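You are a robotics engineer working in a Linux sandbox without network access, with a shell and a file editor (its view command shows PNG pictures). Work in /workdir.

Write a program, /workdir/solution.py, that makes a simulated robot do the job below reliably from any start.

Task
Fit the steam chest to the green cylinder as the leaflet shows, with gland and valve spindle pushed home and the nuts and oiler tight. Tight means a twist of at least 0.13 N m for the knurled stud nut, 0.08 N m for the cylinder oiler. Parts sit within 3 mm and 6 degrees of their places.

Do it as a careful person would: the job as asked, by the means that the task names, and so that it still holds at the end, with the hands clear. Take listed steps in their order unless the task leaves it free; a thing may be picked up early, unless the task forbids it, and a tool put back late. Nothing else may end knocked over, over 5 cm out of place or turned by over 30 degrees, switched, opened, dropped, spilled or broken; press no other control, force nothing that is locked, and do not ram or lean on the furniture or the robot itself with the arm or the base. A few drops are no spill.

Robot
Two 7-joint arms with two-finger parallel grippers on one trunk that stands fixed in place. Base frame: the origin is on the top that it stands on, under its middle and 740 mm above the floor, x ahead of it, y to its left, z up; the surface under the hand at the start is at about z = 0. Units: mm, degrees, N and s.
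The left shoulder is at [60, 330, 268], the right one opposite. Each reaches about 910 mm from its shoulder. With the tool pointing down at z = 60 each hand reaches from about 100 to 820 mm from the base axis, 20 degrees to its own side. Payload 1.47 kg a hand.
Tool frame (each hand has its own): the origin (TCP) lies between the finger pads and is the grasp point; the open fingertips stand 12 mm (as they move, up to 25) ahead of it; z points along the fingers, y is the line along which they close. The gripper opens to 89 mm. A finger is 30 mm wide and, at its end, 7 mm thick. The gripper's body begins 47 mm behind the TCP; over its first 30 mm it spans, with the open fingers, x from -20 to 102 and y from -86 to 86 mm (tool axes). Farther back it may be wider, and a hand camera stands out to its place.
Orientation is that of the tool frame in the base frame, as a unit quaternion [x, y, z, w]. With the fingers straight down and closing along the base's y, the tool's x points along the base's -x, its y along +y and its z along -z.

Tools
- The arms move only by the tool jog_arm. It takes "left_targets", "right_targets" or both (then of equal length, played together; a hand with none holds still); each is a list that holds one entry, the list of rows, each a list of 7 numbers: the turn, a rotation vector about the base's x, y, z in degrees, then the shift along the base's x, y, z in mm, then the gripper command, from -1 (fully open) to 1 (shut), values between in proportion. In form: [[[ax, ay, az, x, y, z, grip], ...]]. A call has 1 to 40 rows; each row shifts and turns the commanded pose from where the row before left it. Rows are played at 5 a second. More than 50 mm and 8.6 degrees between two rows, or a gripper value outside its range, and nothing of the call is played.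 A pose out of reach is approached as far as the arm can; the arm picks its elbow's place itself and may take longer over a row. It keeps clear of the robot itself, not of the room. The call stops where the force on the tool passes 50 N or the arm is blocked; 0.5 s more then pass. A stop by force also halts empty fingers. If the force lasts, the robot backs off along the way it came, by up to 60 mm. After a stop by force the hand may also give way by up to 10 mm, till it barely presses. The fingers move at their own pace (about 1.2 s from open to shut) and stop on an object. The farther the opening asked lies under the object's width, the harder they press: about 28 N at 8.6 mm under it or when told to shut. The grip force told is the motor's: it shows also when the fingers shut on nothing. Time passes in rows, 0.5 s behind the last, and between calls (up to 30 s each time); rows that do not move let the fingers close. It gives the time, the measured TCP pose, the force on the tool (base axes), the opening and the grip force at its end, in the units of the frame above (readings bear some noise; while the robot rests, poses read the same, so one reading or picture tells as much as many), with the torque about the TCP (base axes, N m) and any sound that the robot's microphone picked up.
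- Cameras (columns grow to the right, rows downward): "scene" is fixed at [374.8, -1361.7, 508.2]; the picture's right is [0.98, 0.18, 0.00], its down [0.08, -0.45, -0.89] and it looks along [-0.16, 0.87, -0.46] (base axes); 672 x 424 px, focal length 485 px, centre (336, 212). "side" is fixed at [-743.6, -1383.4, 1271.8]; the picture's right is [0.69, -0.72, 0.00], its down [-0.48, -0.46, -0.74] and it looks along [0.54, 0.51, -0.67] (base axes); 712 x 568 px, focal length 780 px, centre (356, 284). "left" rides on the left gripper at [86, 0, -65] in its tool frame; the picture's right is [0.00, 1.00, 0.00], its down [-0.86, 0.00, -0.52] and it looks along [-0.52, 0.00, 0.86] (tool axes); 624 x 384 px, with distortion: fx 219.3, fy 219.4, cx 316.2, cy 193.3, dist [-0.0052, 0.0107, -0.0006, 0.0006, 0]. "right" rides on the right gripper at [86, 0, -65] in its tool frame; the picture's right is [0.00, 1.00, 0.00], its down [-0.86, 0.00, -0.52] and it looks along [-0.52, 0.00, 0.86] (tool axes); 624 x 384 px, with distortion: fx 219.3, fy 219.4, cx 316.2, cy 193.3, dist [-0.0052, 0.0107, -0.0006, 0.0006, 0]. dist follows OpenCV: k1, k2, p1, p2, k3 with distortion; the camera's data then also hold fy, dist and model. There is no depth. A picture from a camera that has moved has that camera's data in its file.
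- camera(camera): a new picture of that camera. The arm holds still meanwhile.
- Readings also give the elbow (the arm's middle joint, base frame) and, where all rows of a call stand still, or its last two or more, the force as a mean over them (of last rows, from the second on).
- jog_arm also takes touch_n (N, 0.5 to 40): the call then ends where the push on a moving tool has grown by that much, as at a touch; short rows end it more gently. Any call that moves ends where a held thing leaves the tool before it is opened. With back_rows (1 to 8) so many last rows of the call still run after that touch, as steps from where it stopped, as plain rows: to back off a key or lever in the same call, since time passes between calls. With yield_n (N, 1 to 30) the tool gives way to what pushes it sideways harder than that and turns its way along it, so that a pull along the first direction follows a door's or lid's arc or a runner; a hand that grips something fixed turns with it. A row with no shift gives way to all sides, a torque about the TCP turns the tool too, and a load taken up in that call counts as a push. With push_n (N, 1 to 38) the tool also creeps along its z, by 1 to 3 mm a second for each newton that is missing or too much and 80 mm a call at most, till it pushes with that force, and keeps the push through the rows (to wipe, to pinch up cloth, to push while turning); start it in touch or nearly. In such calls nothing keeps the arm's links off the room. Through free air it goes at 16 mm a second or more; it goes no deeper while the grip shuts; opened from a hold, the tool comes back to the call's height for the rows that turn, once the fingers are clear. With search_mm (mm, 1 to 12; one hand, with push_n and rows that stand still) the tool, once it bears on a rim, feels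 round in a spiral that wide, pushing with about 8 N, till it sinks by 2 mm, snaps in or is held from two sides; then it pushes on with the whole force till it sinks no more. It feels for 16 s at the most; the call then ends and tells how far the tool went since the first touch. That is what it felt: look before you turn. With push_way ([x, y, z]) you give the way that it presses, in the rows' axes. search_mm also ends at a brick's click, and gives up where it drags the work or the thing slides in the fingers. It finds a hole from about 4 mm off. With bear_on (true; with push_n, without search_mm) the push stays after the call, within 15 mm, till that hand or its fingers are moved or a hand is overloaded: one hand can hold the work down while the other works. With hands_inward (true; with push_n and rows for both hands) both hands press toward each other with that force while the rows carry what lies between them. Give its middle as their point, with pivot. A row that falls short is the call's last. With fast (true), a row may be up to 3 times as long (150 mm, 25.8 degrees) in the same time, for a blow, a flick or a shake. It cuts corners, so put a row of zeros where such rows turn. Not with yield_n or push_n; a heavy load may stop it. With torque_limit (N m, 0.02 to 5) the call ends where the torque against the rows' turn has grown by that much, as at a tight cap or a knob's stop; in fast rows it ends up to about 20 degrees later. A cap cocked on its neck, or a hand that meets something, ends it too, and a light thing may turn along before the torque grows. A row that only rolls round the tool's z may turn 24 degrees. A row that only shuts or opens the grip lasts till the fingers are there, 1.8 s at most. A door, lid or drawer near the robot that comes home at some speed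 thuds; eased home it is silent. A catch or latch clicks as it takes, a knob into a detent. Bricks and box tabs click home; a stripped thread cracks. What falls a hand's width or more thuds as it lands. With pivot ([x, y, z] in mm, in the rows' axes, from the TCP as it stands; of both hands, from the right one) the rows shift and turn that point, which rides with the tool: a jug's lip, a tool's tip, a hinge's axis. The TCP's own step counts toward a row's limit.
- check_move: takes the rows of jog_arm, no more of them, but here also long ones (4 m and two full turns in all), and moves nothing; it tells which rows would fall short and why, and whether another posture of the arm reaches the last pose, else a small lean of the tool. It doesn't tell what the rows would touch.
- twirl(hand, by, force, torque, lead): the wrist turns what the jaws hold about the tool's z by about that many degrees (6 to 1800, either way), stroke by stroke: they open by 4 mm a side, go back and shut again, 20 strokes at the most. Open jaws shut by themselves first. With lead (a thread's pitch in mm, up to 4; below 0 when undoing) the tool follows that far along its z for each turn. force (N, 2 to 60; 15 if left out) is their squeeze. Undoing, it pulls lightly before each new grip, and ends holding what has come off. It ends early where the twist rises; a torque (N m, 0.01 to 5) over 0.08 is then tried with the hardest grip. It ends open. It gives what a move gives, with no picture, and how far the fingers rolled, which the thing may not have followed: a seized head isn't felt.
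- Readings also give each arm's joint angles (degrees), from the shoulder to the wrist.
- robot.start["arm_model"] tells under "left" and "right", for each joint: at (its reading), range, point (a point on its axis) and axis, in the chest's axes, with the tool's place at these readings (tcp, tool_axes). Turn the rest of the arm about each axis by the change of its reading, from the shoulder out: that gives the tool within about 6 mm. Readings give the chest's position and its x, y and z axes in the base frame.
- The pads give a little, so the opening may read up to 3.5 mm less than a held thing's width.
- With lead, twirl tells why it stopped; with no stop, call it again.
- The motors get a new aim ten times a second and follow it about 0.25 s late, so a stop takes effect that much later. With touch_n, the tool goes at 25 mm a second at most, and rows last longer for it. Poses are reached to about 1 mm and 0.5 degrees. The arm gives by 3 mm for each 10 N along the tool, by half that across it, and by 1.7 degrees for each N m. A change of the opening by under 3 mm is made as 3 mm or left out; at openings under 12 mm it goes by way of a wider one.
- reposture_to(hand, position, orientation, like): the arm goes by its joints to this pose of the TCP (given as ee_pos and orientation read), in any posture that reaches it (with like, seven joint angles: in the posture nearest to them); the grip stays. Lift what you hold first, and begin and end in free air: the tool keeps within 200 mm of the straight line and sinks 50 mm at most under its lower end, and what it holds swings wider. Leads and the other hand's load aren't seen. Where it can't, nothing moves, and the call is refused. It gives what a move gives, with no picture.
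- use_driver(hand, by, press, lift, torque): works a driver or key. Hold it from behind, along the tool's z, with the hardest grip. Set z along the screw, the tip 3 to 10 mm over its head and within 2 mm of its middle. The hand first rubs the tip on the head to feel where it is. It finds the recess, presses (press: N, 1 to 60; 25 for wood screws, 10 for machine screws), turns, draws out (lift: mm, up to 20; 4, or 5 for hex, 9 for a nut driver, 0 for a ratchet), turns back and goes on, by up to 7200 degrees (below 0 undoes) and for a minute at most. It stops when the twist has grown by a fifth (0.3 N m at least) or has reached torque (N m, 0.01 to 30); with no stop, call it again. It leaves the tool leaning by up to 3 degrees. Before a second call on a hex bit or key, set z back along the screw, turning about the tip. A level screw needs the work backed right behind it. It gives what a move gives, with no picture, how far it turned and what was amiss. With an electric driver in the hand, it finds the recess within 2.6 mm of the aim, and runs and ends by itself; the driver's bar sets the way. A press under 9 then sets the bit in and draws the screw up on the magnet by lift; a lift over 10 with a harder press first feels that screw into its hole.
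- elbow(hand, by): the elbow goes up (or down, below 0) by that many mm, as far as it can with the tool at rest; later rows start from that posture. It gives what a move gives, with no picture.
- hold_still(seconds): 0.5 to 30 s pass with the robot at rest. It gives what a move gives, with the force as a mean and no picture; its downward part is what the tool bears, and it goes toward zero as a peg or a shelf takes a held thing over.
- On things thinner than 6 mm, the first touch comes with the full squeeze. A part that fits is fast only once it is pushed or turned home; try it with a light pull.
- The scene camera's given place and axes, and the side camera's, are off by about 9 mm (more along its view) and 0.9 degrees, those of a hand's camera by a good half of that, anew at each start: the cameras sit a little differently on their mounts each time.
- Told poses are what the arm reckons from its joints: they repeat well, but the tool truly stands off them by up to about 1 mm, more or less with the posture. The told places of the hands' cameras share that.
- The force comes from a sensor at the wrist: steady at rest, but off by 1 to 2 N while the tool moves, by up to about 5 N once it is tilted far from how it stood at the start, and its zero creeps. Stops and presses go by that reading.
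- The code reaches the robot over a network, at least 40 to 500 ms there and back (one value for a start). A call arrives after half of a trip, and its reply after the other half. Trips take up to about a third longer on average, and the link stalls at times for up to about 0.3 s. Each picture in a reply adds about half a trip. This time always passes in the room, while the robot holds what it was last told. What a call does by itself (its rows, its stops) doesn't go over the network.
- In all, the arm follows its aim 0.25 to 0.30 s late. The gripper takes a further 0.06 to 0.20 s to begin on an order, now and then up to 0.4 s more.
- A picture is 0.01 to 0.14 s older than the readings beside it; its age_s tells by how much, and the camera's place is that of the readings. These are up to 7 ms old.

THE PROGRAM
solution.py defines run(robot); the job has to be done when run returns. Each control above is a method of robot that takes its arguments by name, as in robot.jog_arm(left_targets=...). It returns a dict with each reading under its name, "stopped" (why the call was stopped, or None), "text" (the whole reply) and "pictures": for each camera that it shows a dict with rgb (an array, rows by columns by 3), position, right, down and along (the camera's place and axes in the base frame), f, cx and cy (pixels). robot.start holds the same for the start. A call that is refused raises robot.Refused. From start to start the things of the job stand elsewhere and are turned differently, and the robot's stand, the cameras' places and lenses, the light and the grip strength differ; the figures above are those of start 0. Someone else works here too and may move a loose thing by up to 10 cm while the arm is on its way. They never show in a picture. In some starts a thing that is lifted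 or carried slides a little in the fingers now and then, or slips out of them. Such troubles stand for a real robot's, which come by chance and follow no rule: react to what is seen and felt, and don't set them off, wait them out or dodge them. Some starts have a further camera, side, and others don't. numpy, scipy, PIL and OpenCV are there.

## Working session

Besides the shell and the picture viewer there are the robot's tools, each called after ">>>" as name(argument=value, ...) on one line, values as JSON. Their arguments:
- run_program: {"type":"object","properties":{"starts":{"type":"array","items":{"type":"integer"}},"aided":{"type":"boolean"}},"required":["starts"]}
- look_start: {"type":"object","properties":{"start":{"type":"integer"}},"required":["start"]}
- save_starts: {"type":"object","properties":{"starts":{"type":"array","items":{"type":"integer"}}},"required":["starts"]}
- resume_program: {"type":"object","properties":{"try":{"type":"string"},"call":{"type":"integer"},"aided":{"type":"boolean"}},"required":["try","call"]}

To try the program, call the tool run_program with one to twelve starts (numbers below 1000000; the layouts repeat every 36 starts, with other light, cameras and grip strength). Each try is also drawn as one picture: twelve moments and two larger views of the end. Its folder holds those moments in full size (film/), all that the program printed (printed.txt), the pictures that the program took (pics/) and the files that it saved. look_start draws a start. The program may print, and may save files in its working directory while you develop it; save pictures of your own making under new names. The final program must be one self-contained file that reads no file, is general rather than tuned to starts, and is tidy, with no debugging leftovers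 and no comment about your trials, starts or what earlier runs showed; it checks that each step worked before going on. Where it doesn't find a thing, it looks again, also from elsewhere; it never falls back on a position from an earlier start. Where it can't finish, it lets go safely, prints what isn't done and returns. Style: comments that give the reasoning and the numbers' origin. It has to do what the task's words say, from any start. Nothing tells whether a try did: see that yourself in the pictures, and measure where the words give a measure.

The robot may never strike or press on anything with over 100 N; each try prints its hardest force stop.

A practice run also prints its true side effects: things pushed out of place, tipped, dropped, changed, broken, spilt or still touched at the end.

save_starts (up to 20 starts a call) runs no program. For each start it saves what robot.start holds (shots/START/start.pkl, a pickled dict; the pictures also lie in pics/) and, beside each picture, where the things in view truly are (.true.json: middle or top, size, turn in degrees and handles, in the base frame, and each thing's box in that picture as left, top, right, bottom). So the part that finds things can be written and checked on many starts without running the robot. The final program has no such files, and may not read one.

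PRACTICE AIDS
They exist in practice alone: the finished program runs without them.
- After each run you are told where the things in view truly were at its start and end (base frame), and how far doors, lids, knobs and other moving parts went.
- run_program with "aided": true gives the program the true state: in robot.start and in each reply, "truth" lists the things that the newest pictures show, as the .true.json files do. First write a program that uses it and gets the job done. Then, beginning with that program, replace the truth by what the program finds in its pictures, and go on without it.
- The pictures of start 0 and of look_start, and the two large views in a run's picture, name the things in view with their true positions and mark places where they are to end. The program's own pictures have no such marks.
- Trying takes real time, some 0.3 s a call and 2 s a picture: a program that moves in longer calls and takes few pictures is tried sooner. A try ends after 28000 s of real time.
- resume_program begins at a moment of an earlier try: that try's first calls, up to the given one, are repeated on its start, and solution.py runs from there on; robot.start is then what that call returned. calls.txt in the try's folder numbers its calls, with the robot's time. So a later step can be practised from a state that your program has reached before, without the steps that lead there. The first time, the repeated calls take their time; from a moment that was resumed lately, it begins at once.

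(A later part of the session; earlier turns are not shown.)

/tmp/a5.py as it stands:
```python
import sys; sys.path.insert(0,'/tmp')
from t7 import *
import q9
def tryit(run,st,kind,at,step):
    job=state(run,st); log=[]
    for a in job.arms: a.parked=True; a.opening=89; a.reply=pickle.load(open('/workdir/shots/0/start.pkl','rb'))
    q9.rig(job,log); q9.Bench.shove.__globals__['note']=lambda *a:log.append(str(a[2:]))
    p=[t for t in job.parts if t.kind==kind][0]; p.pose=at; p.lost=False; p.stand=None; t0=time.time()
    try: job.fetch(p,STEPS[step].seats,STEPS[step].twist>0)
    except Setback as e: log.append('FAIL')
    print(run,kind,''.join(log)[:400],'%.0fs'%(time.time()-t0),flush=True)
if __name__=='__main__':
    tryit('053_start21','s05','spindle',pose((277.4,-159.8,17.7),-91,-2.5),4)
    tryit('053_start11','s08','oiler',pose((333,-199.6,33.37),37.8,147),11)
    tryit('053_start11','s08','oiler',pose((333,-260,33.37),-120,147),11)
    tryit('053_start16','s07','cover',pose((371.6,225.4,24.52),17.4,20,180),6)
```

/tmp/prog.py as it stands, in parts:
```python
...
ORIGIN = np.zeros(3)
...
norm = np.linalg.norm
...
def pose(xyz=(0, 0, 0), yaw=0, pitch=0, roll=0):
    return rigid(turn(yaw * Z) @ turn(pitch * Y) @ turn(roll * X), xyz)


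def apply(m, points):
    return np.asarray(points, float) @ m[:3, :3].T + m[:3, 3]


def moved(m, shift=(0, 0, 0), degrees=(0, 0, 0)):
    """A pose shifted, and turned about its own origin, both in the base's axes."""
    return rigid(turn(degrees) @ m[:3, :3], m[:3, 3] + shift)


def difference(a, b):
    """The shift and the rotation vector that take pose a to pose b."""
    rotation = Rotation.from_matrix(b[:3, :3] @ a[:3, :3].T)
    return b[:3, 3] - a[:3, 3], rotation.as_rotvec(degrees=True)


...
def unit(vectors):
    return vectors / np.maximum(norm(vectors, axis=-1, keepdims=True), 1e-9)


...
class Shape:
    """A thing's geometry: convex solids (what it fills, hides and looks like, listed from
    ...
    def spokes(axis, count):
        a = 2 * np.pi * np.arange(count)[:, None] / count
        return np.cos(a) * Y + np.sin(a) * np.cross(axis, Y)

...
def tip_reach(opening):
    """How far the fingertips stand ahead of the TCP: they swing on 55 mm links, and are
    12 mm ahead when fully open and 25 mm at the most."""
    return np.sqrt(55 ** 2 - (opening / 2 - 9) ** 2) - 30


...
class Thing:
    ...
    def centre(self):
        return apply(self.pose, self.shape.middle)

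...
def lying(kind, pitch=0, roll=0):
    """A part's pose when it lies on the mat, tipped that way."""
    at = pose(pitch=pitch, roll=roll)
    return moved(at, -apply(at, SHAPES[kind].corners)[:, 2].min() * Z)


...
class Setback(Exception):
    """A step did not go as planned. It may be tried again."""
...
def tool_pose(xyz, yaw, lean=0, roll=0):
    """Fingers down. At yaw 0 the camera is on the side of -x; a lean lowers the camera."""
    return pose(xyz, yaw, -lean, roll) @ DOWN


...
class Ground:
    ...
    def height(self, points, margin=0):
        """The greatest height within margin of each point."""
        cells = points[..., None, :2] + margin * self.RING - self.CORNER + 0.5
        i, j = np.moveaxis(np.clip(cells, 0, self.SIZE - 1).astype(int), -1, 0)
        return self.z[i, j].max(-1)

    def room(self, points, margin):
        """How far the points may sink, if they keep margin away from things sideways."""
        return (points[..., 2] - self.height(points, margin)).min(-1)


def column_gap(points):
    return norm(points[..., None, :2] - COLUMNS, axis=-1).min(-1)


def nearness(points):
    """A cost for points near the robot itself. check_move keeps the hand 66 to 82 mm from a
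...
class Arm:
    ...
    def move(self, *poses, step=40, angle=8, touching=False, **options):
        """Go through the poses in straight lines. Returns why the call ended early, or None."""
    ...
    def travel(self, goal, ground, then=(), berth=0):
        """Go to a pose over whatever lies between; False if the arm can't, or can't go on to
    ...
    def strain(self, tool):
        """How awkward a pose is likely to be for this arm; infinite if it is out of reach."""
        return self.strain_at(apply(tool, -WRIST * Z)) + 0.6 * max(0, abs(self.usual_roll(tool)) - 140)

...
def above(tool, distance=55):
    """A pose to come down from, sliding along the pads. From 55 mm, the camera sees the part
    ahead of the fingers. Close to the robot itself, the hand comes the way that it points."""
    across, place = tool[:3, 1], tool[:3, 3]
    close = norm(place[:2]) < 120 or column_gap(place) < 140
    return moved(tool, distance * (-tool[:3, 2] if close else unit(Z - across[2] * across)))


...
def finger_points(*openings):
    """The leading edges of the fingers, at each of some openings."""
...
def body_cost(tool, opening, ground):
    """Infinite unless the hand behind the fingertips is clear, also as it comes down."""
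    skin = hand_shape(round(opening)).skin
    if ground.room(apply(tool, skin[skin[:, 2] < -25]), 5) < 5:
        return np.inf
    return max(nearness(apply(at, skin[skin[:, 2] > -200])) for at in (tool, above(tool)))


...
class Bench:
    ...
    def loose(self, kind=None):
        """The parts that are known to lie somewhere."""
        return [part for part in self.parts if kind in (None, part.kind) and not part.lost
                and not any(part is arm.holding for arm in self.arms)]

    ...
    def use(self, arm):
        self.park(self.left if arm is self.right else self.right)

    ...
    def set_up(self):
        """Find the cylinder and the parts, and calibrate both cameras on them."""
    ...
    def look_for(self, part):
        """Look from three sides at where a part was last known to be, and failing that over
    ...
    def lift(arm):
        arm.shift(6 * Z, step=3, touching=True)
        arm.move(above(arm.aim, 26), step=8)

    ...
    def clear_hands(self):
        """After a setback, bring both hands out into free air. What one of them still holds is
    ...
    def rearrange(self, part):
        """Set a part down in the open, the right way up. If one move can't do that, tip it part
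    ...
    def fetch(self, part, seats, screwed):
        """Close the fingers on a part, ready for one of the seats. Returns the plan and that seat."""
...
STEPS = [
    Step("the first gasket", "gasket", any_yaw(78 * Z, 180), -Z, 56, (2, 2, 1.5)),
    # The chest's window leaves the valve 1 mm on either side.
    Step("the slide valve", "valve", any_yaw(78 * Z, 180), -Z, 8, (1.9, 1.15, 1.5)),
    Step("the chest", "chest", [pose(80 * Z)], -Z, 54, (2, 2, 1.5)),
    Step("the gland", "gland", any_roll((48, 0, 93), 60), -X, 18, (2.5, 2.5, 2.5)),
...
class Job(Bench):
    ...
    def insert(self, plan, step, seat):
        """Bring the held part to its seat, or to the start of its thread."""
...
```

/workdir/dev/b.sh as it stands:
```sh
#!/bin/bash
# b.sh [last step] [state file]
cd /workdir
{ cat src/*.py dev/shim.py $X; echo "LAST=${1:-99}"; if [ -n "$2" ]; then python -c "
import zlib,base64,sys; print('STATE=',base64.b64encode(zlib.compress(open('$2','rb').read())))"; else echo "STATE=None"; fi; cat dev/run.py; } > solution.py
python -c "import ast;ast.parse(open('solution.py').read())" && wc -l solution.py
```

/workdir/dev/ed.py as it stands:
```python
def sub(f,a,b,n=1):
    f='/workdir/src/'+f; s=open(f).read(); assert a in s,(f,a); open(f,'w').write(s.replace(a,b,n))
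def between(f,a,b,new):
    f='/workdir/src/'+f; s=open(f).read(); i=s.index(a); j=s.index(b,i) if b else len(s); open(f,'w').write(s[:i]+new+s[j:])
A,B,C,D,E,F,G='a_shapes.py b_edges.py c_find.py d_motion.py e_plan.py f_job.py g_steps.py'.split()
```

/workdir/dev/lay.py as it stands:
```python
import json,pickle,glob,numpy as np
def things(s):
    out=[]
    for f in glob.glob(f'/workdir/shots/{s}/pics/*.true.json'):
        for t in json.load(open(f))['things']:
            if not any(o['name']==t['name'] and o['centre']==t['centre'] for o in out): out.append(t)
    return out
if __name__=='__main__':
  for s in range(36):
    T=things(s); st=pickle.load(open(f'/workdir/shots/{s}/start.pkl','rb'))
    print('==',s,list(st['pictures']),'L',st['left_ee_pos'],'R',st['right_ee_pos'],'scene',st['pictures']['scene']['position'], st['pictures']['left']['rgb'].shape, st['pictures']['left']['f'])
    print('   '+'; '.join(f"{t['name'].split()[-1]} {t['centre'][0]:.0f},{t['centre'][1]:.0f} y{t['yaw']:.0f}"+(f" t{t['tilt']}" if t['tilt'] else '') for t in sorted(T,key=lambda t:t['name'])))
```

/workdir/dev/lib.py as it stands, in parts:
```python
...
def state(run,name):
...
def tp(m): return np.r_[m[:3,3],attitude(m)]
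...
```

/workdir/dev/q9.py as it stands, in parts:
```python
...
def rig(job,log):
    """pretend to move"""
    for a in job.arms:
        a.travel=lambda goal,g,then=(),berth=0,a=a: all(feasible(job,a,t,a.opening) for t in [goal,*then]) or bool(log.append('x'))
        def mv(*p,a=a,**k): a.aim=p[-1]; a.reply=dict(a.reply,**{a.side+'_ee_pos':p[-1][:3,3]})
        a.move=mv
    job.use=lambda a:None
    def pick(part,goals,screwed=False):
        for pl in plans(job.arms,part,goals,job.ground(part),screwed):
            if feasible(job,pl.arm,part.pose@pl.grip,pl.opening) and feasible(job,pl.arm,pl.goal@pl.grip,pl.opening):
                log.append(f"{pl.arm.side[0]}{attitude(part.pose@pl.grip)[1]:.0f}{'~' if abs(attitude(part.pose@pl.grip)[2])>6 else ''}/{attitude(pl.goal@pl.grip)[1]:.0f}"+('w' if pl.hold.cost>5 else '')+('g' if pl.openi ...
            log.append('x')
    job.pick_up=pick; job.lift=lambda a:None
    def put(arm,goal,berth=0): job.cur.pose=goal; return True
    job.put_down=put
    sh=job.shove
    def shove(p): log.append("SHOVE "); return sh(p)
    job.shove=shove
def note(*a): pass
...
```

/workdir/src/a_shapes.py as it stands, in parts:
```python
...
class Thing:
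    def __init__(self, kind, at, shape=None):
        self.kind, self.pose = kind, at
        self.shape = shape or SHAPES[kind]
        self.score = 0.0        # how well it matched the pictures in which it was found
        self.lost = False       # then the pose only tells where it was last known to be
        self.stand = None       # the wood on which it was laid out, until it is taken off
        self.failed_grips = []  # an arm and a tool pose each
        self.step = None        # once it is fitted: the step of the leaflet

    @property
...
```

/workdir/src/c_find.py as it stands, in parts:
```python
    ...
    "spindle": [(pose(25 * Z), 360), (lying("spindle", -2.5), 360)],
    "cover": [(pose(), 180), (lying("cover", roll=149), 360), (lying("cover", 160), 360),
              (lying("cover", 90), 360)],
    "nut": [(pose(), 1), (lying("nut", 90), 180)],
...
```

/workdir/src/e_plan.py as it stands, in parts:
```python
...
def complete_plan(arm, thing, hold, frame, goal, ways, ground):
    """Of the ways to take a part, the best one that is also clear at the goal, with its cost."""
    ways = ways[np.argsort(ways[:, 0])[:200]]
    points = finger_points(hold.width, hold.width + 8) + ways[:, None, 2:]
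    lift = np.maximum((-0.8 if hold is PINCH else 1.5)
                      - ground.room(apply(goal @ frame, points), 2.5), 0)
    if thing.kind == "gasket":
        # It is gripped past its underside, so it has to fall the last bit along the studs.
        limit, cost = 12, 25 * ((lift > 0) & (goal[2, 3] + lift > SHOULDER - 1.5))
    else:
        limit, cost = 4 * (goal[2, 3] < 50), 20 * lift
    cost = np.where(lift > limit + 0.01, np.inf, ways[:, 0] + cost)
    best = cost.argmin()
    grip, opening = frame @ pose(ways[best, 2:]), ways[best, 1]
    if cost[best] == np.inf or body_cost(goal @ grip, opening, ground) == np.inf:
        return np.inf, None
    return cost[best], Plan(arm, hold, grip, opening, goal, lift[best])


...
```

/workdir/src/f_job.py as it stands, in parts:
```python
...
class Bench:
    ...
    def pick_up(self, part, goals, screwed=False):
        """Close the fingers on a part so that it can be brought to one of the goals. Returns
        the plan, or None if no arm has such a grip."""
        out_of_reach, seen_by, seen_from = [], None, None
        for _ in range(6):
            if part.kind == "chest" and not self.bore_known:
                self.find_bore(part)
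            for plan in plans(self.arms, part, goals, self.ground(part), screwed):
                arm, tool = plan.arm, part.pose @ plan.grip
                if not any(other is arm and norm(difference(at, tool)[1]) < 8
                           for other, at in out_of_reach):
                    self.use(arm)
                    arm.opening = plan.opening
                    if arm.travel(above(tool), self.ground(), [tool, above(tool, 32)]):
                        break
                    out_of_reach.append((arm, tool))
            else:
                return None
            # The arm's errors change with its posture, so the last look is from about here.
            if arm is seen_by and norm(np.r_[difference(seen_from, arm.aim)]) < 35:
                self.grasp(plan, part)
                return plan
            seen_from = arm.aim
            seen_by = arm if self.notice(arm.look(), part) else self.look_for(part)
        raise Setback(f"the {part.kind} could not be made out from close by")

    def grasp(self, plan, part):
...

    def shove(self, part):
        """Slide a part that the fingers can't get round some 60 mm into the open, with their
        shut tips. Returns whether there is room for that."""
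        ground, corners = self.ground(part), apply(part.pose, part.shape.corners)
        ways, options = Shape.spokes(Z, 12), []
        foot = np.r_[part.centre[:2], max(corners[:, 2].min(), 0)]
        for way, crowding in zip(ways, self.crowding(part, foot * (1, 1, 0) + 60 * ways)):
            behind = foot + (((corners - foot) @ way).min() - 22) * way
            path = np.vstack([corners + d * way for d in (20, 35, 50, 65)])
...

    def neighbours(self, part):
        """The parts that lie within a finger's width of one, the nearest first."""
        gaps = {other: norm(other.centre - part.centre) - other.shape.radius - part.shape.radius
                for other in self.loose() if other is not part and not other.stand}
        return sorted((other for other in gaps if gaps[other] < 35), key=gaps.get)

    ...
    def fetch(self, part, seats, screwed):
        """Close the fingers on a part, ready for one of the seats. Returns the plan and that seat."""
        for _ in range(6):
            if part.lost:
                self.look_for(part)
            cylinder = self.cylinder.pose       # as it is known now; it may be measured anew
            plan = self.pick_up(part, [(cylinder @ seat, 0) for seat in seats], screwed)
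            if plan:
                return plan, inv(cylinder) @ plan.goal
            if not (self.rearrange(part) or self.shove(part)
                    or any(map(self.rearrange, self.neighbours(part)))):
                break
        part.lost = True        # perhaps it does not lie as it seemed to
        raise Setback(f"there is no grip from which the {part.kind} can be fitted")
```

View /workdir/dev/m.png

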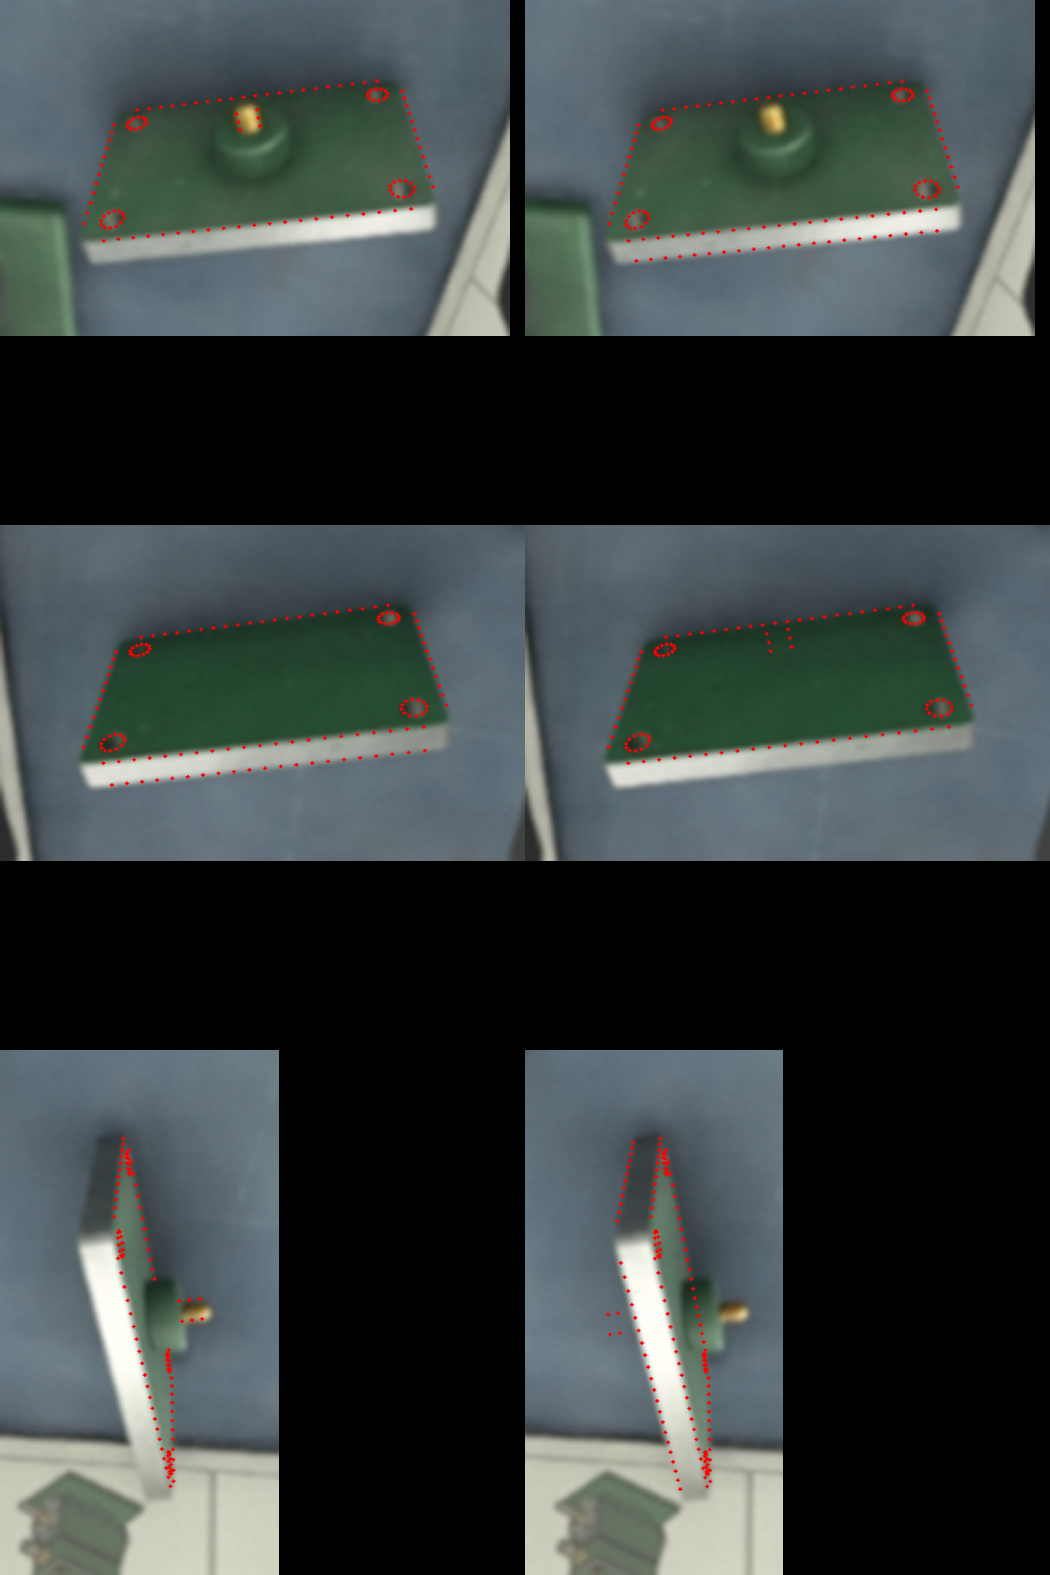

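```bash
cd /workdir/dev; python - <<'E'
from ed import *
sub(C,'''              (lying("cover", 90), 360)],''','''              (lying("cover", 90), 360), (lying("cover", roll=90), 360)],''')
sub(C,'''lying("cover", roll=149)''','''lying("cover", roll=147)''')
sub(A,'''        self.failed_grips = []  # an arm and a tool pose each
''','''        self.failed_grips = []  # an arm and a tool pose each
        self.shoved = ORIGIN    # the way that it was last pushed
''')
sub(E,'''    ways = ways[np.argsort(ways[:, 0])[:200]]
''','''    order = np.argsort(ways[:, 0])
    ways = ways[np.r_[order[:120], order[120::7]]]
''')
between(F,'    def shove(self','    def neighbours','''    def push(self, part, pushes):
        """Push a part with the shut fingertips. Each of the pushes to choose from is a cost, the
        place where the tips start, and a shift. Returns the shift that they made, or None if
        there is no room for any."""
        ground, around, options = self.ground(part), self.ground(), []
        for (cost, place, shift), yaw, lean in itertools.product(
                pushes, range(0, 360, 15), (0, 20, -20, 35, -35, -50)):
            tool = tool_pose(place + 15 * np.sin(np.radians(abs(lean))) * Z, yaw, lean) \\
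                @ pose(-tip_reach(0) * Z)
            if around.room(apply(tool, finger_points(0)), 3) > 1:
                options += [(cost + arm.strain(tool) + arm.strain(moved(tool, shift))
                             + 0.3 * abs(lean) + 12 * arm.parked + nearness(apply(tool, finger_points(0))),
                             len(options), arm.side, arm, tool, shift) for arm in self.arms]
        for cost, _, _, arm, tool, shift in sorted(options):
            if cost < np.inf and all(
                    ground.room(apply(at, finger_points(0)), 3) > 1 and body_cost(at, 0, ground) < np.inf
                    for at in (moved(tool, t * shift) for t in np.linspace(0, 1, 4))):
                self.use(arm)
                arm.opening = 0
                if arm.travel(above(tool), around, [tool, moved(tool, shift)]):
                    note("shove", part.kind, tp(tool), shift)
                    if not arm.move(tool, step=4, touch_n=5):
                        arm.shift(shift, step=4, touch_n=7)     # too little to move the cylinder
                    made = (arm.tool - tool)[:3, 3] @ unit(shift)
                    arm.move(above(moved(arm.aim, -5 * unit(shift))), step=10, touching=True)
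                    return max(made, 0) * unit(shift)
        return None

    def shove(self, part):
        """Slide a part that the fingers can't get round some 60 mm into the open, but not back
        to where it came from. Returns whether there is room for that."""
        ground, corners = self.ground(part), apply(part.pose, part.shape.corners)
        ways, pushes = Shape.spokes(Z, 12), []
        foot = np.r_[part.centre[:2], max(corners[:, 2].min(), 0)]
        for way, crowding in zip(ways, self.crowding(part, foot * (1, 1, 0) + 60 * ways)):
            path = np.vstack([corners + d * way for d in (20, 35, 50, 65)])
            if not part.stand and way @ part.shoved > -0.1 and nearness(path) < 80 \\
                    and ground.height(path).max() < foot[2] + 1:
                behind = foot + (((corners - foot) @ way).min() - 19) * way + 3 * Z
                pushes.append((0.2 * crowding, behind, 72 * way))
        made, part.shoved = self.push(part, pushes), ORIGIN
        if made is not None:
            part.shoved = unit(made)
            part.pose = moved(part.pose, max(norm(made) - 9, 0) * part.shoved)
        return made is not None

    def tip_over(self, cover):
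        """No grip can right the cover if it rests on a long edge. If it stands on that, it is
        toppled on to its underside. If it leans on its nipple, one end is pressed down, and then
        it can be gripped across. Returns whether that was needed and done."""
        across, top = cover.pose[2, 1], cover.pose[:3, 2]
        if cover.kind != "cover" or abs(across) < 0.4 or top[2] > 0.3:
            return False
        if abs(across) > 0.9:
            pushes = [(0, cover.centre + 16 * Z + 32 * top, -62 * top)]
        else:
            pushes = [(0, apply(cover.pose, (38 * end, 0, 0)) + 25 * Z, -40 * Z) for end in (-1, 1)]
        cover.lost = self.push(cover, pushes) is not None
        return cover.lost

''')
sub(F,'''            if not (self.rearrange(part) or self.shove(part)
''','''            if not (self.tip_over(part) or self.rearrange(part) or self.shove(part)
''')
sub(F,'''        for _ in range(6):
            if part.kind == "chest" and not self.bore_known:''','''        for looks in itertools.count():
            if part.kind == "chest" and not self.bore_known:''')
sub(F,'''            # The arm's errors change with its posture, so the last look is from about here.
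            if arm is seen_by and norm(np.r_[difference(seen_from, arm.aim)]) < 35:
''','''            # The arm's errors change with its posture, so the last look is from about here. If
            # the part won't show from here, the looks from other sides have to do.
            if looks == 4 or arm is seen_by and norm(np.r_[difference(seen_from, arm.aim)]) < 35:
''')
sub(F,'''        raise Setback(f"the {part.kind} could not be made out from close by")
''','')
E
cat >> /tmp/a5.py <<'E'
    tryit('053_start16','s07','cover',pose((411.74,121.22,29),13.83,0,-90),6)
    tryit('053_start16','s07','cover',pose((308.71,181.82,22.99),-149.88,0,146.3),6)
E
sed -i 's/^    job.shove=shove/    job.shove=shove; job.look_for=lambda p:(_ for _ in ()).throw(Setback("lost"))/' q9.py
python /tmp/a5.py
cat > /tmp/a7.py <<'E'
import sys; sys.path.insert(0,'/tmp')
from a5 import *
import cProfile,pstats
pr=cProfile.Profile(); pr.enable()
tryit('053_start22','s08','nut',pose((449,-125,0)),7) if 0 else None
job=state('053_start22','s08'); nut=job.loose('nut')[-1]; 
for a in job.arms: a.parked=True
log=[]; q9.rig(job,log); job.rearrange(nut); print(log)
pr.disable(); pstats.Stats(pr).sort_stats('cumtime').print_stats(16)
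E
python /tmp/a7.py | cut -c1-150 | grep -v '^$'
```

```text
053_start21 spindle SHOVE r0/0 SHOVE FAIL 27s
053_start11 oiler SHOVE (array([ 349.19, -160.16,   30.93,  165.  ,   20.  ,    0.  ]), array([ -0., -72.,   0.]))r10/-51 r30/-56 r0/0  5s
053_start11 oiler r10/-51 r30/-56 r0/0  3s
053_start16 cover l-20/50 l30/-60  1s
053_start16 cover (array([401.1 , 164.43,  69.26,  45.  ,   0.  ,   0.  ]), array([ 14.82, -60.2 ,  -0.  ]))FAIL 0s
053_start16 cover (array([275.84, 162.75,  72.25,  15.  ,   0.  ,   0.  ]), array([ -0.,  -0., -40.]))FAIL 0s
['r-55/-55 ']
         878520 function calls (878507 primitive calls) in 8.645 seconds
   Ordered by: cumulative time
   List reduced from 309 to 16 due to restriction <16>
   ncalls  tottime  percall  cumtime  percall filename:lineno(function)
        1    0.001    0.001    8.633    8.633 /tmp/prog.py:2043(rearrange)
        1    0.001    0.001    8.595    8.595 /workdir/dev/q9.py:19(pick)
        2    0.052    0.026    8.590    4.295 /tmp/prog.py:1595(plans)
      169    0.204    0.001    7.628    0.045 /tmp/prog.py:1548(ways_to_take)
     1438    0.038    0.000    5.714    0.004 /tmp/prog.py:1179(room)
     1582    3.427    0.002    5.681    0.004 /tmp/prog.py:1173(height)
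     7537    2.035    0.000    2.035    0.000 {method 'reduce' of 'numpy.ufunc' objects}
      534    0.166    0.000    1.540    0.003 /tmp/prog.py:1188(nearness)
      633    0.281    0.000    1.349    0.002 /tmp/prog.py:1184(column_gap)
      999    0.049    0.000    1.261    0.001 /tmp/prog.py:1567(body_cost)
     1586    0.003    0.000    1.038    0.001 {method 'clip' of 'numpy.ndarray' objects}
     2009    0.003    0.000    0.997    0.000 {method 'max' of 'numpy.ndarray' objects}
```

```bash
cd /workdir/dev; python - <<'E'
from ed import *
between(F,'''            if around.room(apply(tool, finger_points(0)), 3) > 1:''','''            if cost < np.inf and all(''','''            fingers = apply(tool, finger_points(0))
            if around.room(fingers, 3) > 1:
                cost += 0.3 * abs(lean) + nearness(fingers)
                options += [(cost + arm.strain(tool) + arm.strain(moved(tool, shift))
                             + 12 * arm.parked, arm, tool, shift) for arm in self.arms]
        for cost, arm, tool, shift in sorted(options, key=lambda option: option[0]):
''')
E
cat > x11.py <<'E'
# only fetch the awkwardly placed parts, with the assembly imagined
def _work(job,errors):
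    job.set_up(); note('parts',len(job.parts),[(p.kind,p.centre[:2].round().tolist()) for p in job.parts],'cyl',job.cylinder.pose[:2,3]); done=[]
    for k,step in enumerate(STEPS):
        P=[p for p in job.parts if p.kind==step.kind and p not in done]
        if not P: note('MISSING',step.kind); continue
        part=min(P,key=lambda p:norm(p.centre-job.cylinder.centre)); done.append(part); c=part.centre
        gap,mast,cyl=column_gap(c[None])[0],norm(c[:2]),norm((c-job.cylinder.pose[:3,3])[:2])
        if gap<(160 if step.twist else 130) or mast<115 or step.twist and cyl<105 or norm(c[:2])>760:
            note('=====',k+1,step.name,c.round(),round(gap),round(mast),round(cyl))
            for attempt in range(2):
                try:
                    if part.lost: job.look_for(part)
                    plan,seat=job.fetch(part,step.seats,step.twist>0); job.lift(plan.arm); note('FETCHED',step.name)
                    job.clear_hands(); break
                except errors as e:
                    note('SETBACK',e)
                    try: job.clear_hands()
                    except errors as e: note('SETBACK2',e)
        if k<7: job.stands.append(Thing(step.kind,job.cylinder.pose@step.seats[0]))
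Job.work=_work
E
X=dev/x11.py ./b.sh
```

```text
2621 solution.py
```

>>> run_program(starts=[2,11,22,23,24,25,34,30], aided=true)

```text
start 2: the program ran to its end; ended at 230 s after 117 calls; force stops 0; side effects: none; picture: runs/054_start2/film.png
truly, at the start (base frame, mm): copper gasket middle [154.0, 67.0, 21.0], turned -100.0 degrees; steam chest middle [117.0, -194.0, 13.0], turned -13.0 degrees; slide valve middle [453.0, 2.0, 11.0], turned -2.0 degrees; brass gland middle [323.0, -354.0, 10.0], turned 119.0 degrees; valve spindle middle [205.0, -475.0, 25.0], turned -109.0 degrees; copper gasket middle [249.0, 50.0, 21.0], turned -100.0 degrees; chest cover middle [429.0, -310.0, 13.0], turned -108.0 degrees; cylinder oiler middle [382.0, -403.0, 12.0], turned 152.0 degrees; knurled stud nut middle [109.0, -398.0, 6.0], turned 63.0 degrees; knurled stud nut middle [387.0, -48.0, 6.0], turned 86.0 degrees; knurled stud nut middle [463.0, -526.0, 6.0], turned 104.0 degrees; knurled stud nut middle [71.0, -519.0, 6.0], turned 10.0 degrees; spindle rest middle [204.0, -477.0, 14.0], turned -109.0 degrees; green cylinder middle [296.0, -204.0, 65.0], turned -90.0 degrees; leaflet middle [600.0, -211.0, 133.0], turned -88.0 degrees; gasket rack middle [202.0, 58.0, 10.0], turned -100.0 degrees
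truly, at the end (base frame, mm): copper gasket middle [154.0, 67.0, 21.0], turned -100.0 degrees; steam chest middle [117.0, -194.0, 13.0], turned -13.0 degrees; slide valve middle [453.0, 2.0, 11.0], turned -2.0 degrees; brass gland middle [323.0, -354.0, 10.0], turned 119.0 degrees; valve spindle middle [205.0, -475.0, 25.0], turned -109.0 degrees; copper gasket middle [249.0, 50.0, 21.0], turned -100.0 degrees; chest cover middle [429.0, -310.0, 13.0], turned -108.0 degrees; cylinder oiler middle [382.0, -403.0, 12.0], turned 152.0 degrees; knurled stud nut middle [86.0, -400.0, 6.0], turned 53.0 degrees; knurled stud nut middle [387.0, -48.0, 6.0], turned 86.0 degrees; knurled stud nut middle [463.0, -526.0, 6.0], turned 104.0 degrees; knurled stud nut middle [71.0, -519.0, 6.0], turned 10.0 degrees; idler gear middle [131.0, -840.0, 19.0], turned -73.0 degrees; double gear middle [6.0, -835.0, 19.0], turned -56.0 degrees; steel spoke middle [256.0, 481.0, 22.0], turned 1.0 degrees; spindle rest middle [204.0, -477.0, 14.0], turned -109.0 degrees
Not fitted: the first gasket, the slide valve, the chest, the gland, the valve spindle, the second gasket, the cover, nut 1, nut 2, nut 3, nut 4, the oiler.
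230 s; real 304 cpu 71

start 11: the program ran to its end; ended at 284 s after 120 calls; force stops 0; side effects: none; picture: runs/054_start11/film.png
truly, at the start (base frame, mm): copper gasket middle [186.0, 223.0, 21.0], turned -91.0 degrees; steam chest middle [420.0, -87.0, 13.0], turned -125.0 degrees; slide valve middle [468.0, 246.0, 11.0], turned 174.0 degrees; brass gland middle [422.0, -236.0, 10.0], turned 12.0 degrees; valve spindle middle [214.0, -368.0, 25.0], turned -69.0 degrees; copper gasket middle [282.0, 222.0, 21.0], turned -91.0 degrees; chest cover middle [342.0, 85.0, 13.0], turned -87.0 degrees; cylinder oiler middle [344.0, -462.0, 12.0], turned 60.0 degrees; knurled stud nut middle [494.0, -282.0, 6.0], turned 104.0 degrees; knurled stud nut middle [211.0, -35.0, 6.0], turned -91.0 degrees; knurled stud nut middle [148.0, -364.0, 6.0], turned 146.0 degrees; knurled stud nut middle [201.0, -145.0, 6.0], turned 123.0 degrees; leaflet middle [598.0, -18.0, 133.0], turned -90.0 degrees; green cylinder middle [296.0, -104.0, 65.0], turned -90.0 degrees; gasket rack middle [234.0, 223.0, 10.0], turned -91.0 degrees; domed hub cap middle [381.0, 405.0, 12.0], turned -90.0 degrees
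truly, at the end (base frame, mm): copper gasket middle [186.0, 223.0, 21.0], turned -91.0 degrees; steam chest middle [420.0, -87.0, 13.0], turned -125.0 degrees; slide valve middle [468.0, 246.0, 11.0], turned 174.0 degrees; brass gland middle [422.0, -236.0, 10.0], turned 12.0 degrees; valve spindle middle [214.0, -368.0, 25.0], turned -69.0 degrees; copper gasket middle [282.0, 222.0, 21.0], turned -91.0 degrees; chest cover middle [342.0, 85.0, 13.0], turned -87.0 degrees; cylinder oiler middle [344.0, -462.0, 12.0], turned 60.0 degrees; knurled stud nut middle [494.0, -282.0, 6.0], turned 104.0 degrees; knurled stud nut middle [239.0, 117.0, 6.0], turned -92.0 degrees; knurled stud nut middle [314.0, -368.0, 6.0], turned 151.0 degrees; knurled stud nut middle [201.0, -145.0, 6.0], turned 123.0 degrees; idler gear middle [131.0, -740.0, 19.0], turned -73.0 degrees; double gear middle [6.0, -735.0, 19.0], turned -56.0 degrees; steel spoke middle [256.0, 503.0, 22.0], turned -1.0 degrees; spoke rack middle [256.0, 503.0, 10.0], turned -90.0 degrees
Not fitted: the first gasket, the slide valve, the chest, the gland, the valve spindle, the second gasket, the cover, nut 1, nut 2, nut 3, nut 4, the oiler.
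284 s; real 345 cpu 83

start 22: the program ran to its end; ended at 221 s after 141 calls; force stops 0; side effects: none; picture: runs/054_start22/film.png
truly, at the start (base frame, mm): copper gasket middle [139.0, 15.0, 21.0], turned -89.0 degrees; steam chest middle [468.0, 26.0, 13.0], turned -38.0 degrees; slide valve middle [339.0, 14.0, 11.0], turned 72.0 degrees; brass gland middle [410.0, -177.0, 10.0], turned -24.0 degrees; valve spindle middle [250.0, -619.0, 25.0], turned -106.0 degrees; copper gasket middle [235.0, 17.0, 21.0], turned -89.0 degrees; chest cover middle [160.0, -196.0, 13.0], turned -175.0 degrees; cylinder oiler middle [56.0, -438.0, 12.0], turned 77.0 degrees; knurled stud nut middle [201.0, -298.0, 6.0], turned 108.0 degrees; knurled stud nut middle [450.0, -126.0, 6.0], turned -115.0 degrees; knurled stud nut middle [392.0, -126.0, 6.0], turned 178.0 degrees; knurled stud nut middle [307.0, -421.0, 6.0], turned -29.0 degrees; leaflet middle [600.0, -396.0, 133.0], turned -93.0 degrees; green cylinder middle [296.0, -304.0, 65.0], turned -90.0 degrees; gasket rack middle [187.0, 16.0, 10.0], turned -89.0 degrees; spindle rest middle [248.0, -621.0, 14.0], turned -106.0 degrees
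truly, at the end (base frame, mm): copper gasket middle [139.0, 15.0, 21.0], turned -89.0 degrees; steam chest middle [468.0, 26.0, 13.0], turned -38.0 degrees; slide valve middle [339.0, 14.0, 11.0], turned 72.0 degrees; brass gland middle [410.0, -177.0, 10.0], turned -24.0 degrees; valve spindle middle [250.0, -619.0, 25.0], turned -106.0 degrees; copper gasket middle [235.0, 17.0, 21.0], turned -89.0 degrees; chest cover middle [160.0, -196.0, 13.0], turned -175.0 degrees; cylinder oiler middle [319.0, -505.0, 19.0], turned -130.0 degrees; knurled stud nut middle [201.0, -298.0, 6.0], turned 108.0 degrees; knurled stud nut middle [450.0, -126.0, 6.0], turned -115.0 degrees; knurled stud nut middle [392.0, -126.0, 6.0], turned 178.0 degrees; knurled stud nut middle [307.0, -421.0, 6.0], turned -29.0 degrees; spindle rest middle [248.0, -621.0, 14.0], turned -106.0 degrees; double gear middle [6.0, -935.0, 19.0], turned -56.0 degrees; steel spoke middle [256.0, 381.0, 22.0], turned 1.0 degrees
Not fitted: the first gasket, the slide valve, the chest, the gland, the valve spindle, the second gasket, the cover, nut 1, nut 2, nut 3, nut 4, the oiler.
220 s; real 294 cpu 56

start 23: the program ran to its end; ended at 364 s after 185 calls; force stops 0; side effects: none; picture: runs/054_start23/film.png
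truly, at the start (base frame, mm): copper gasket middle [306.0, 271.0, 21.0], turned -94.0 degrees; steam chest middle [194.0, 149.0, 13.0], turned -157.0 degrees; slide valve middle [137.0, 410.0, 11.0], turned 36.0 degrees; brass gland middle [198.0, 61.0, 10.0], turned -43.0 degrees; valve spindle middle [356.0, -166.0, 25.0], turned -98.0 degrees; copper gasket middle [402.0, 264.0, 21.0], turned -94.0 degrees; chest cover middle [361.0, 143.0, 13.0], turned 97.0 degrees; cylinder oiler middle [385.0, 18.0, 12.0], turned -107.0 degrees; knurled stud nut middle [100.0, -105.0, 6.0], turned -109.0 degrees; knurled stud nut middle [299.0, -274.0, 6.0], turned 83.0 degrees; knurled stud nut middle [505.0, -263.0, 6.0], turned 26.0 degrees; knurled stud nut middle [107.0, -252.0, 6.0], turned 48.0 degrees; leaflet middle [559.0, 117.0, 133.0], turned -91.0 degrees; gasket rack middle [354.0, 267.0, 10.0], turned -94.0 degrees; green cylinder middle [296.0, -4.0, 65.0], turned -90.0 degrees; spindle rest middle [355.0, -169.0, 14.0], turned -98.0 degrees
truly, at the end (base frame, mm): copper gasket middle [306.0, 271.0, 21.0], turned -94.0 degrees; steam chest middle [194.0, 149.0, 13.0], turned -157.0 degrees; slide valve middle [137.0, 410.0, 11.0], turned 36.0 degrees; brass gland middle [198.0, 61.0, 10.0], turned -43.0 degrees; valve spindle middle [356.0, -166.0, 25.0], turned -98.0 degrees; copper gasket middle [402.0, 264.0, 21.0], turned -94.0 degrees; chest cover middle [361.0, 143.0, 13.0], turned 97.0 degrees; cylinder oiler middle [438.0, -226.0, 19.0], turned 170.0 degrees; knurled stud nut middle [100.0, -105.0, 6.0], turned -109.0 degrees; knurled stud nut middle [299.0, -274.0, 6.0], turned 83.0 degrees; knurled stud nut middle [505.0, -263.0, 6.0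], turned 26.0 degrees; knurled stud nut middle [380.0, -286.0, 6.0], turned 123.0 degrees; idler gear middle [131.0, -640.0, 19.0], turned -73.0 degrees; spoke rack middle [256.0, 603.0, 10.0], turned -90.0 degrees; steel spoke middle [256.0, 564.0, 22.0], turned 0.0 degrees; double gear middle [6.0, -635.0, 19.0], turned -56.0 degrees
Not fitted: the first gasket, the slide valve, the chest, the gland, the valve spindle, the second gasket, the cover, nut 1, nut 2, nut 3, nut 4, the oiler.
364 s; real 391 cpu 76

start 24: the program ran to its end; ended at 498 s after 299 calls; force stops 0; side effects: none; picture: runs/054_start24/film.png
truly, at the start (base frame, mm): copper gasket middle [257.0, -138.0, 21.0], turned -88.0 degrees; steam chest middle [277.0, -263.0, 13.0], turned -46.0 degrees; slide valve middle [333.0, -44.0, 11.0], turned 90.0 degrees; brass gland middle [211.0, -604.0, 10.0], turned -92.0 degrees; valve spindle middle [302.0, -621.0, 25.0], turned -53.0 degrees; copper gasket middle [353.0, -134.0, 21.0], turned -88.0 degrees; chest cover middle [419.0, -337.0, 13.0], turned -54.0 degrees; cylinder oiler middle [362.0, -890.0, 12.0], turned 141.0 degrees; knurled stud nut middle [437.0, -422.0, 6.0], turned 50.0 degrees; knurled stud nut middle [157.0, -677.0, 6.0], turned -35.0 degrees; knurled stud nut middle [138.0, -610.0, 6.0], turned 162.0 degrees; knurled stud nut middle [164.0, -430.0, 6.0], turned 129.0 degrees; domed hub cap middle [381.0, 55.0, 12.0], turned -90.0 degrees; knurled hub nut middle [441.0, 115.0, 6.0], turned -90.0 degrees; flanged axle bush middle [356.0, 130.0, 26.0], turned -90.0 degrees; peg board middle [356.0, 130.0, 10.0], turned -90.0 degrees
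truly, at the end (base frame, mm): copper gasket middle [257.0, -138.0, 21.0], turned -88.0 degrees; steam chest middle [277.0, -263.0, 13.0], turned -46.0 degrees; slide valve middle [333.0, -44.0, 11.0], turned 90.0 degrees; brass gland middle [211.0, -604.0, 10.0], turned -92.0 degrees; valve spindle middle [302.0, -621.0, 25.0], turned -53.0 degrees; copper gasket middle [353.0, -134.0, 21.0], turned -88.0 degrees; chest cover middle [419.0, -337.0, 13.0], turned -54.0 degrees; cylinder oiler middle [393.0, -721.0, 12.0], turned 144.0 degrees; knurled stud nut middle [437.0, -422.0, 6.0], turned 50.0 degrees; knurled stud nut middle [157.0, -677.0, 6.0], turned -35.0 degrees; knurled stud nut middle [138.0, -610.0, 6.0], turned 162.0 degrees; knurled stud nut middle [239.0, -695.0, 6.0], turned -2.0 degrees; spindle rest middle [303.0, -624.0, 14.0], turned -53.0 degrees; green cylinder middle [296.0, -454.0, 65.0], turned -90.0 degrees
Not fitted: the first gasket, the slide valve, the chest, the gland, the valve spindle, the second gasket, the cover, nut 1, nut 2, nut 3, nut 4, the oiler.
498 s; real 520 cpu 104

start 25: the program ran to its end; ended at 202 s after 180 calls; force stops 0; side effects: none; picture: runs/054_start25/film.png
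truly, at the start (base frame, mm): copper gasket middle [245.0, 53.0, 21.0], turned -93.0 degrees; steam chest middle [130.0, -97.0, 13.0], turned 154.0 degrees; slide valve middle [199.0, -222.0, 11.0], turned -55.0 degrees; brass gland middle [142.0, -582.0, 10.0], turned 18.0 degrees; valve spindle middle [287.0, -567.0, 25.0], turned -87.0 degrees; copper gasket middle [341.0, 49.0, 21.0], turned -93.0 degrees; chest cover middle [329.0, -158.0, 13.0], turned -5.0 degrees; cylinder oiler middle [196.0, -447.0, 12.0], turned 145.0 degrees; knurled stud nut middle [189.0, -301.0, 6.0], turned 62.0 degrees; knurled stud nut middle [341.0, -528.0, 6.0], turned 120.0 degrees; knurled stud nut middle [440.0, -398.0, 6.0], turned -100.0 degrees; knurled stud nut middle [382.0, -667.0, 6.0], turned 164.0 degrees; double gear middle [6.0, -935.0, 19.0], turned -56.0 degrees; idler gear middle [131.0, -940.0, 19.0], turned -73.0 degrees; gasket rack middle [293.0, 51.0, 10.0], turned -93.0 degrees; spindle rest middle [287.0, -570.0, 14.0], turned -87.0 degrees
truly, at the end (base frame, mm): copper gasket middle [245.0, 53.0, 21.0], turned -93.0 degrees; steam chest middle [130.0, -97.0, 13.0], turned 154.0 degrees; slide valve middle [199.0, -222.0, 11.0], turned -55.0 degrees; brass gland middle [142.0, -582.0, 10.0], turned 18.0 degrees; valve spindle middle [287.0, -567.0, 25.0], turned -87.0 degrees; copper gasket middle [341.0, 49.0, 21.0], turned -93.0 degrees; chest cover middle [329.0, -158.0, 13.0], turned -5.0 degrees; cylinder oiler middle [196.0, -447.0, 12.0], turned 145.0 degrees; knurled stud nut middle [189.0, -301.0, 6.0], turned 62.0 degrees; knurled stud nut middle [341.0, -528.0, 6.0], turned 120.0 degrees; knurled stud nut middle [440.0, -398.0, 6.0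], turned -100.0 degrees; knurled stud nut middle [382.0, -669.0, 6.0], turned 163.0 degrees; spindle rest middle [287.0, -570.0, 14.0], turned -87.0 degrees; double gear middle [6.0, -935.0, 19.0], turned -56.0 degrees; steel spoke middle [256.0, 381.0, 22.0], turned 1.0 degrees
Not fitted: the first gasket, the slide valve, the chest, the gland, the valve spindle, the second gasket, the cover, nut 1, nut 2, nut 3, nut 4, the oiler.
202 s; real 320 cpu 61

start 34: the program ran to its end; ended at 411 s after 196 calls; force stops 0; side effects: none; picture: runs/054_start34/film.png
truly, at the start (base frame, mm): copper gasket middle [296.0, -5.0, 21.0], turned -88.0 degrees; steam chest middle [75.0, -511.0, 13.0], turned 152.0 degrees; slide valve middle [61.0, -113.0, 11.0], turned 99.0 degrees; brass gland middle [195.0, -490.0, 10.0], turned -79.0 degrees; valve spindle middle [232.0, -622.0, 25.0], turned -68.0 degrees; copper gasket middle [392.0, -1.0, 21.0], turned -88.0 degrees; chest cover middle [224.0, -188.0, 13.0], turned -65.0 degrees; cylinder oiler middle [176.0, -754.0, 12.0], turned -101.0 degrees; knurled stud nut middle [165.0, -404.0, 6.0], turned 159.0 degrees; knurled stud nut middle [269.0, -466.0, 6.0], turned -134.0 degrees; knurled stud nut middle [213.0, -302.0, 6.0], turned -8.0 degrees; knurled stud nut middle [421.0, -387.0, 6.0], turned 89.0 degrees; gasket rack middle [344.0, -3.0, 10.0], turned -88.0 degrees; leaflet middle [564.0, -227.0, 133.0], turned -92.0 degrees; domed hub cap middle [381.0, 155.0, 12.0], turned -90.0 degrees; spindle rest middle [232.0, -625.0, 14.0], turned -68.0 degrees
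truly, at the end (base frame, mm): 
Not fitted: the first gasket, the slide valve, the chest, the gland, the valve spindle, the second gasket, the cover, nut 1, nut 2, nut 3, nut 4, the oiler.
410 s; real 456 cpu 109

start 30: the program ran to its end; ended at 99 s after 50 calls; force stops 0; side effects: none; picture: runs/054_start30/film.png
truly, at the start (base frame, mm): copper gasket middle [164.0, 11.0, 21.0], turned -122.0 degrees; steam chest middle [215.0, -183.0, 13.0], turned 33.0 degrees; slide valve middle [205.0, -273.0, 11.0], turned -54.0 degrees; brass gland middle [429.0, -373.0, 10.0], turned 42.0 degrees; valve spindle middle [104.0, -579.0, 25.0], turned -114.0 degrees; copper gasket middle [245.0, -40.0, 21.0], turned -122.0 degrees; chest cover middle [392.0, -279.0, 13.0], turned 89.0 degrees; cylinder oiler middle [288.0, -651.0, 12.0], turned 53.0 degrees; knurled stud nut middle [338.0, -600.0, 6.0], turned 108.0 degrees; knurled stud nut middle [212.0, -700.0, 6.0], turned -19.0 degrees; knurled stud nut middle [234.0, -617.0, 6.0], turned 100.0 degrees; knurled stud nut middle [206.0, -432.0, 6.0], turned 168.0 degrees; spindle rest middle [102.0, -581.0, 14.0], turned -114.0 degrees; domed hub cap middle [381.0, 155.0, 12.0], turned -90.0 degrees; double gear middle [6.0, -985.0, 19.0], turned -56.0 degrees; idler gear middle [131.0, -990.0, 19.0], turned -73.0 degrees
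truly, at the end (base frame, mm): copper gasket middle [164.0, 11.0, 21.0], turned -122.0 degrees; steam chest middle [215.0, -183.0, 13.0], turned 33.0 degrees; slide valve middle [205.0, -273.0, 11.0], turned -54.0 degrees; brass gland middle [429.0, -373.0, 10.0], turned 42.0 degrees; valve spindle middle [104.0, -579.0, 25.0], turned -114.0 degrees; copper gasket middle [245.0, -40.0, 21.0], turned -122.0 degrees; chest cover middle [392.0, -279.0, 13.0], turned 89.0 degrees; cylinder oiler middle [288.0, -651.0, 12.0], turned 53.0 degrees; knurled stud nut middle [338.0, -600.0, 6.0], turned 108.0 degrees; knurled stud nut middle [212.0, -700.0, 6.0], turned -19.0 degrees; knurled stud nut middle [234.0, -617.0, 6.0], turned 100.0 degrees; knurled stud nut middle [206.0, -432.0, 6.0], turned 168.0 degrees; spindle rest middle [102.0, -581.0, 14.0], turned -114.0 degrees; idler gear middle [131.0, -990.0, 19.0], turned -73.0 degrees; double gear middle [6.0, -985.0, 19.0], turned -56.0 degrees
Not fitted: the first gasket, the slide valve, the chest, the gland, the valve spindle, the second gasket, the cover, nut 1, nut 2, nut 3, nut 4, the oiler.
99 s; real 116 cpu 29
```

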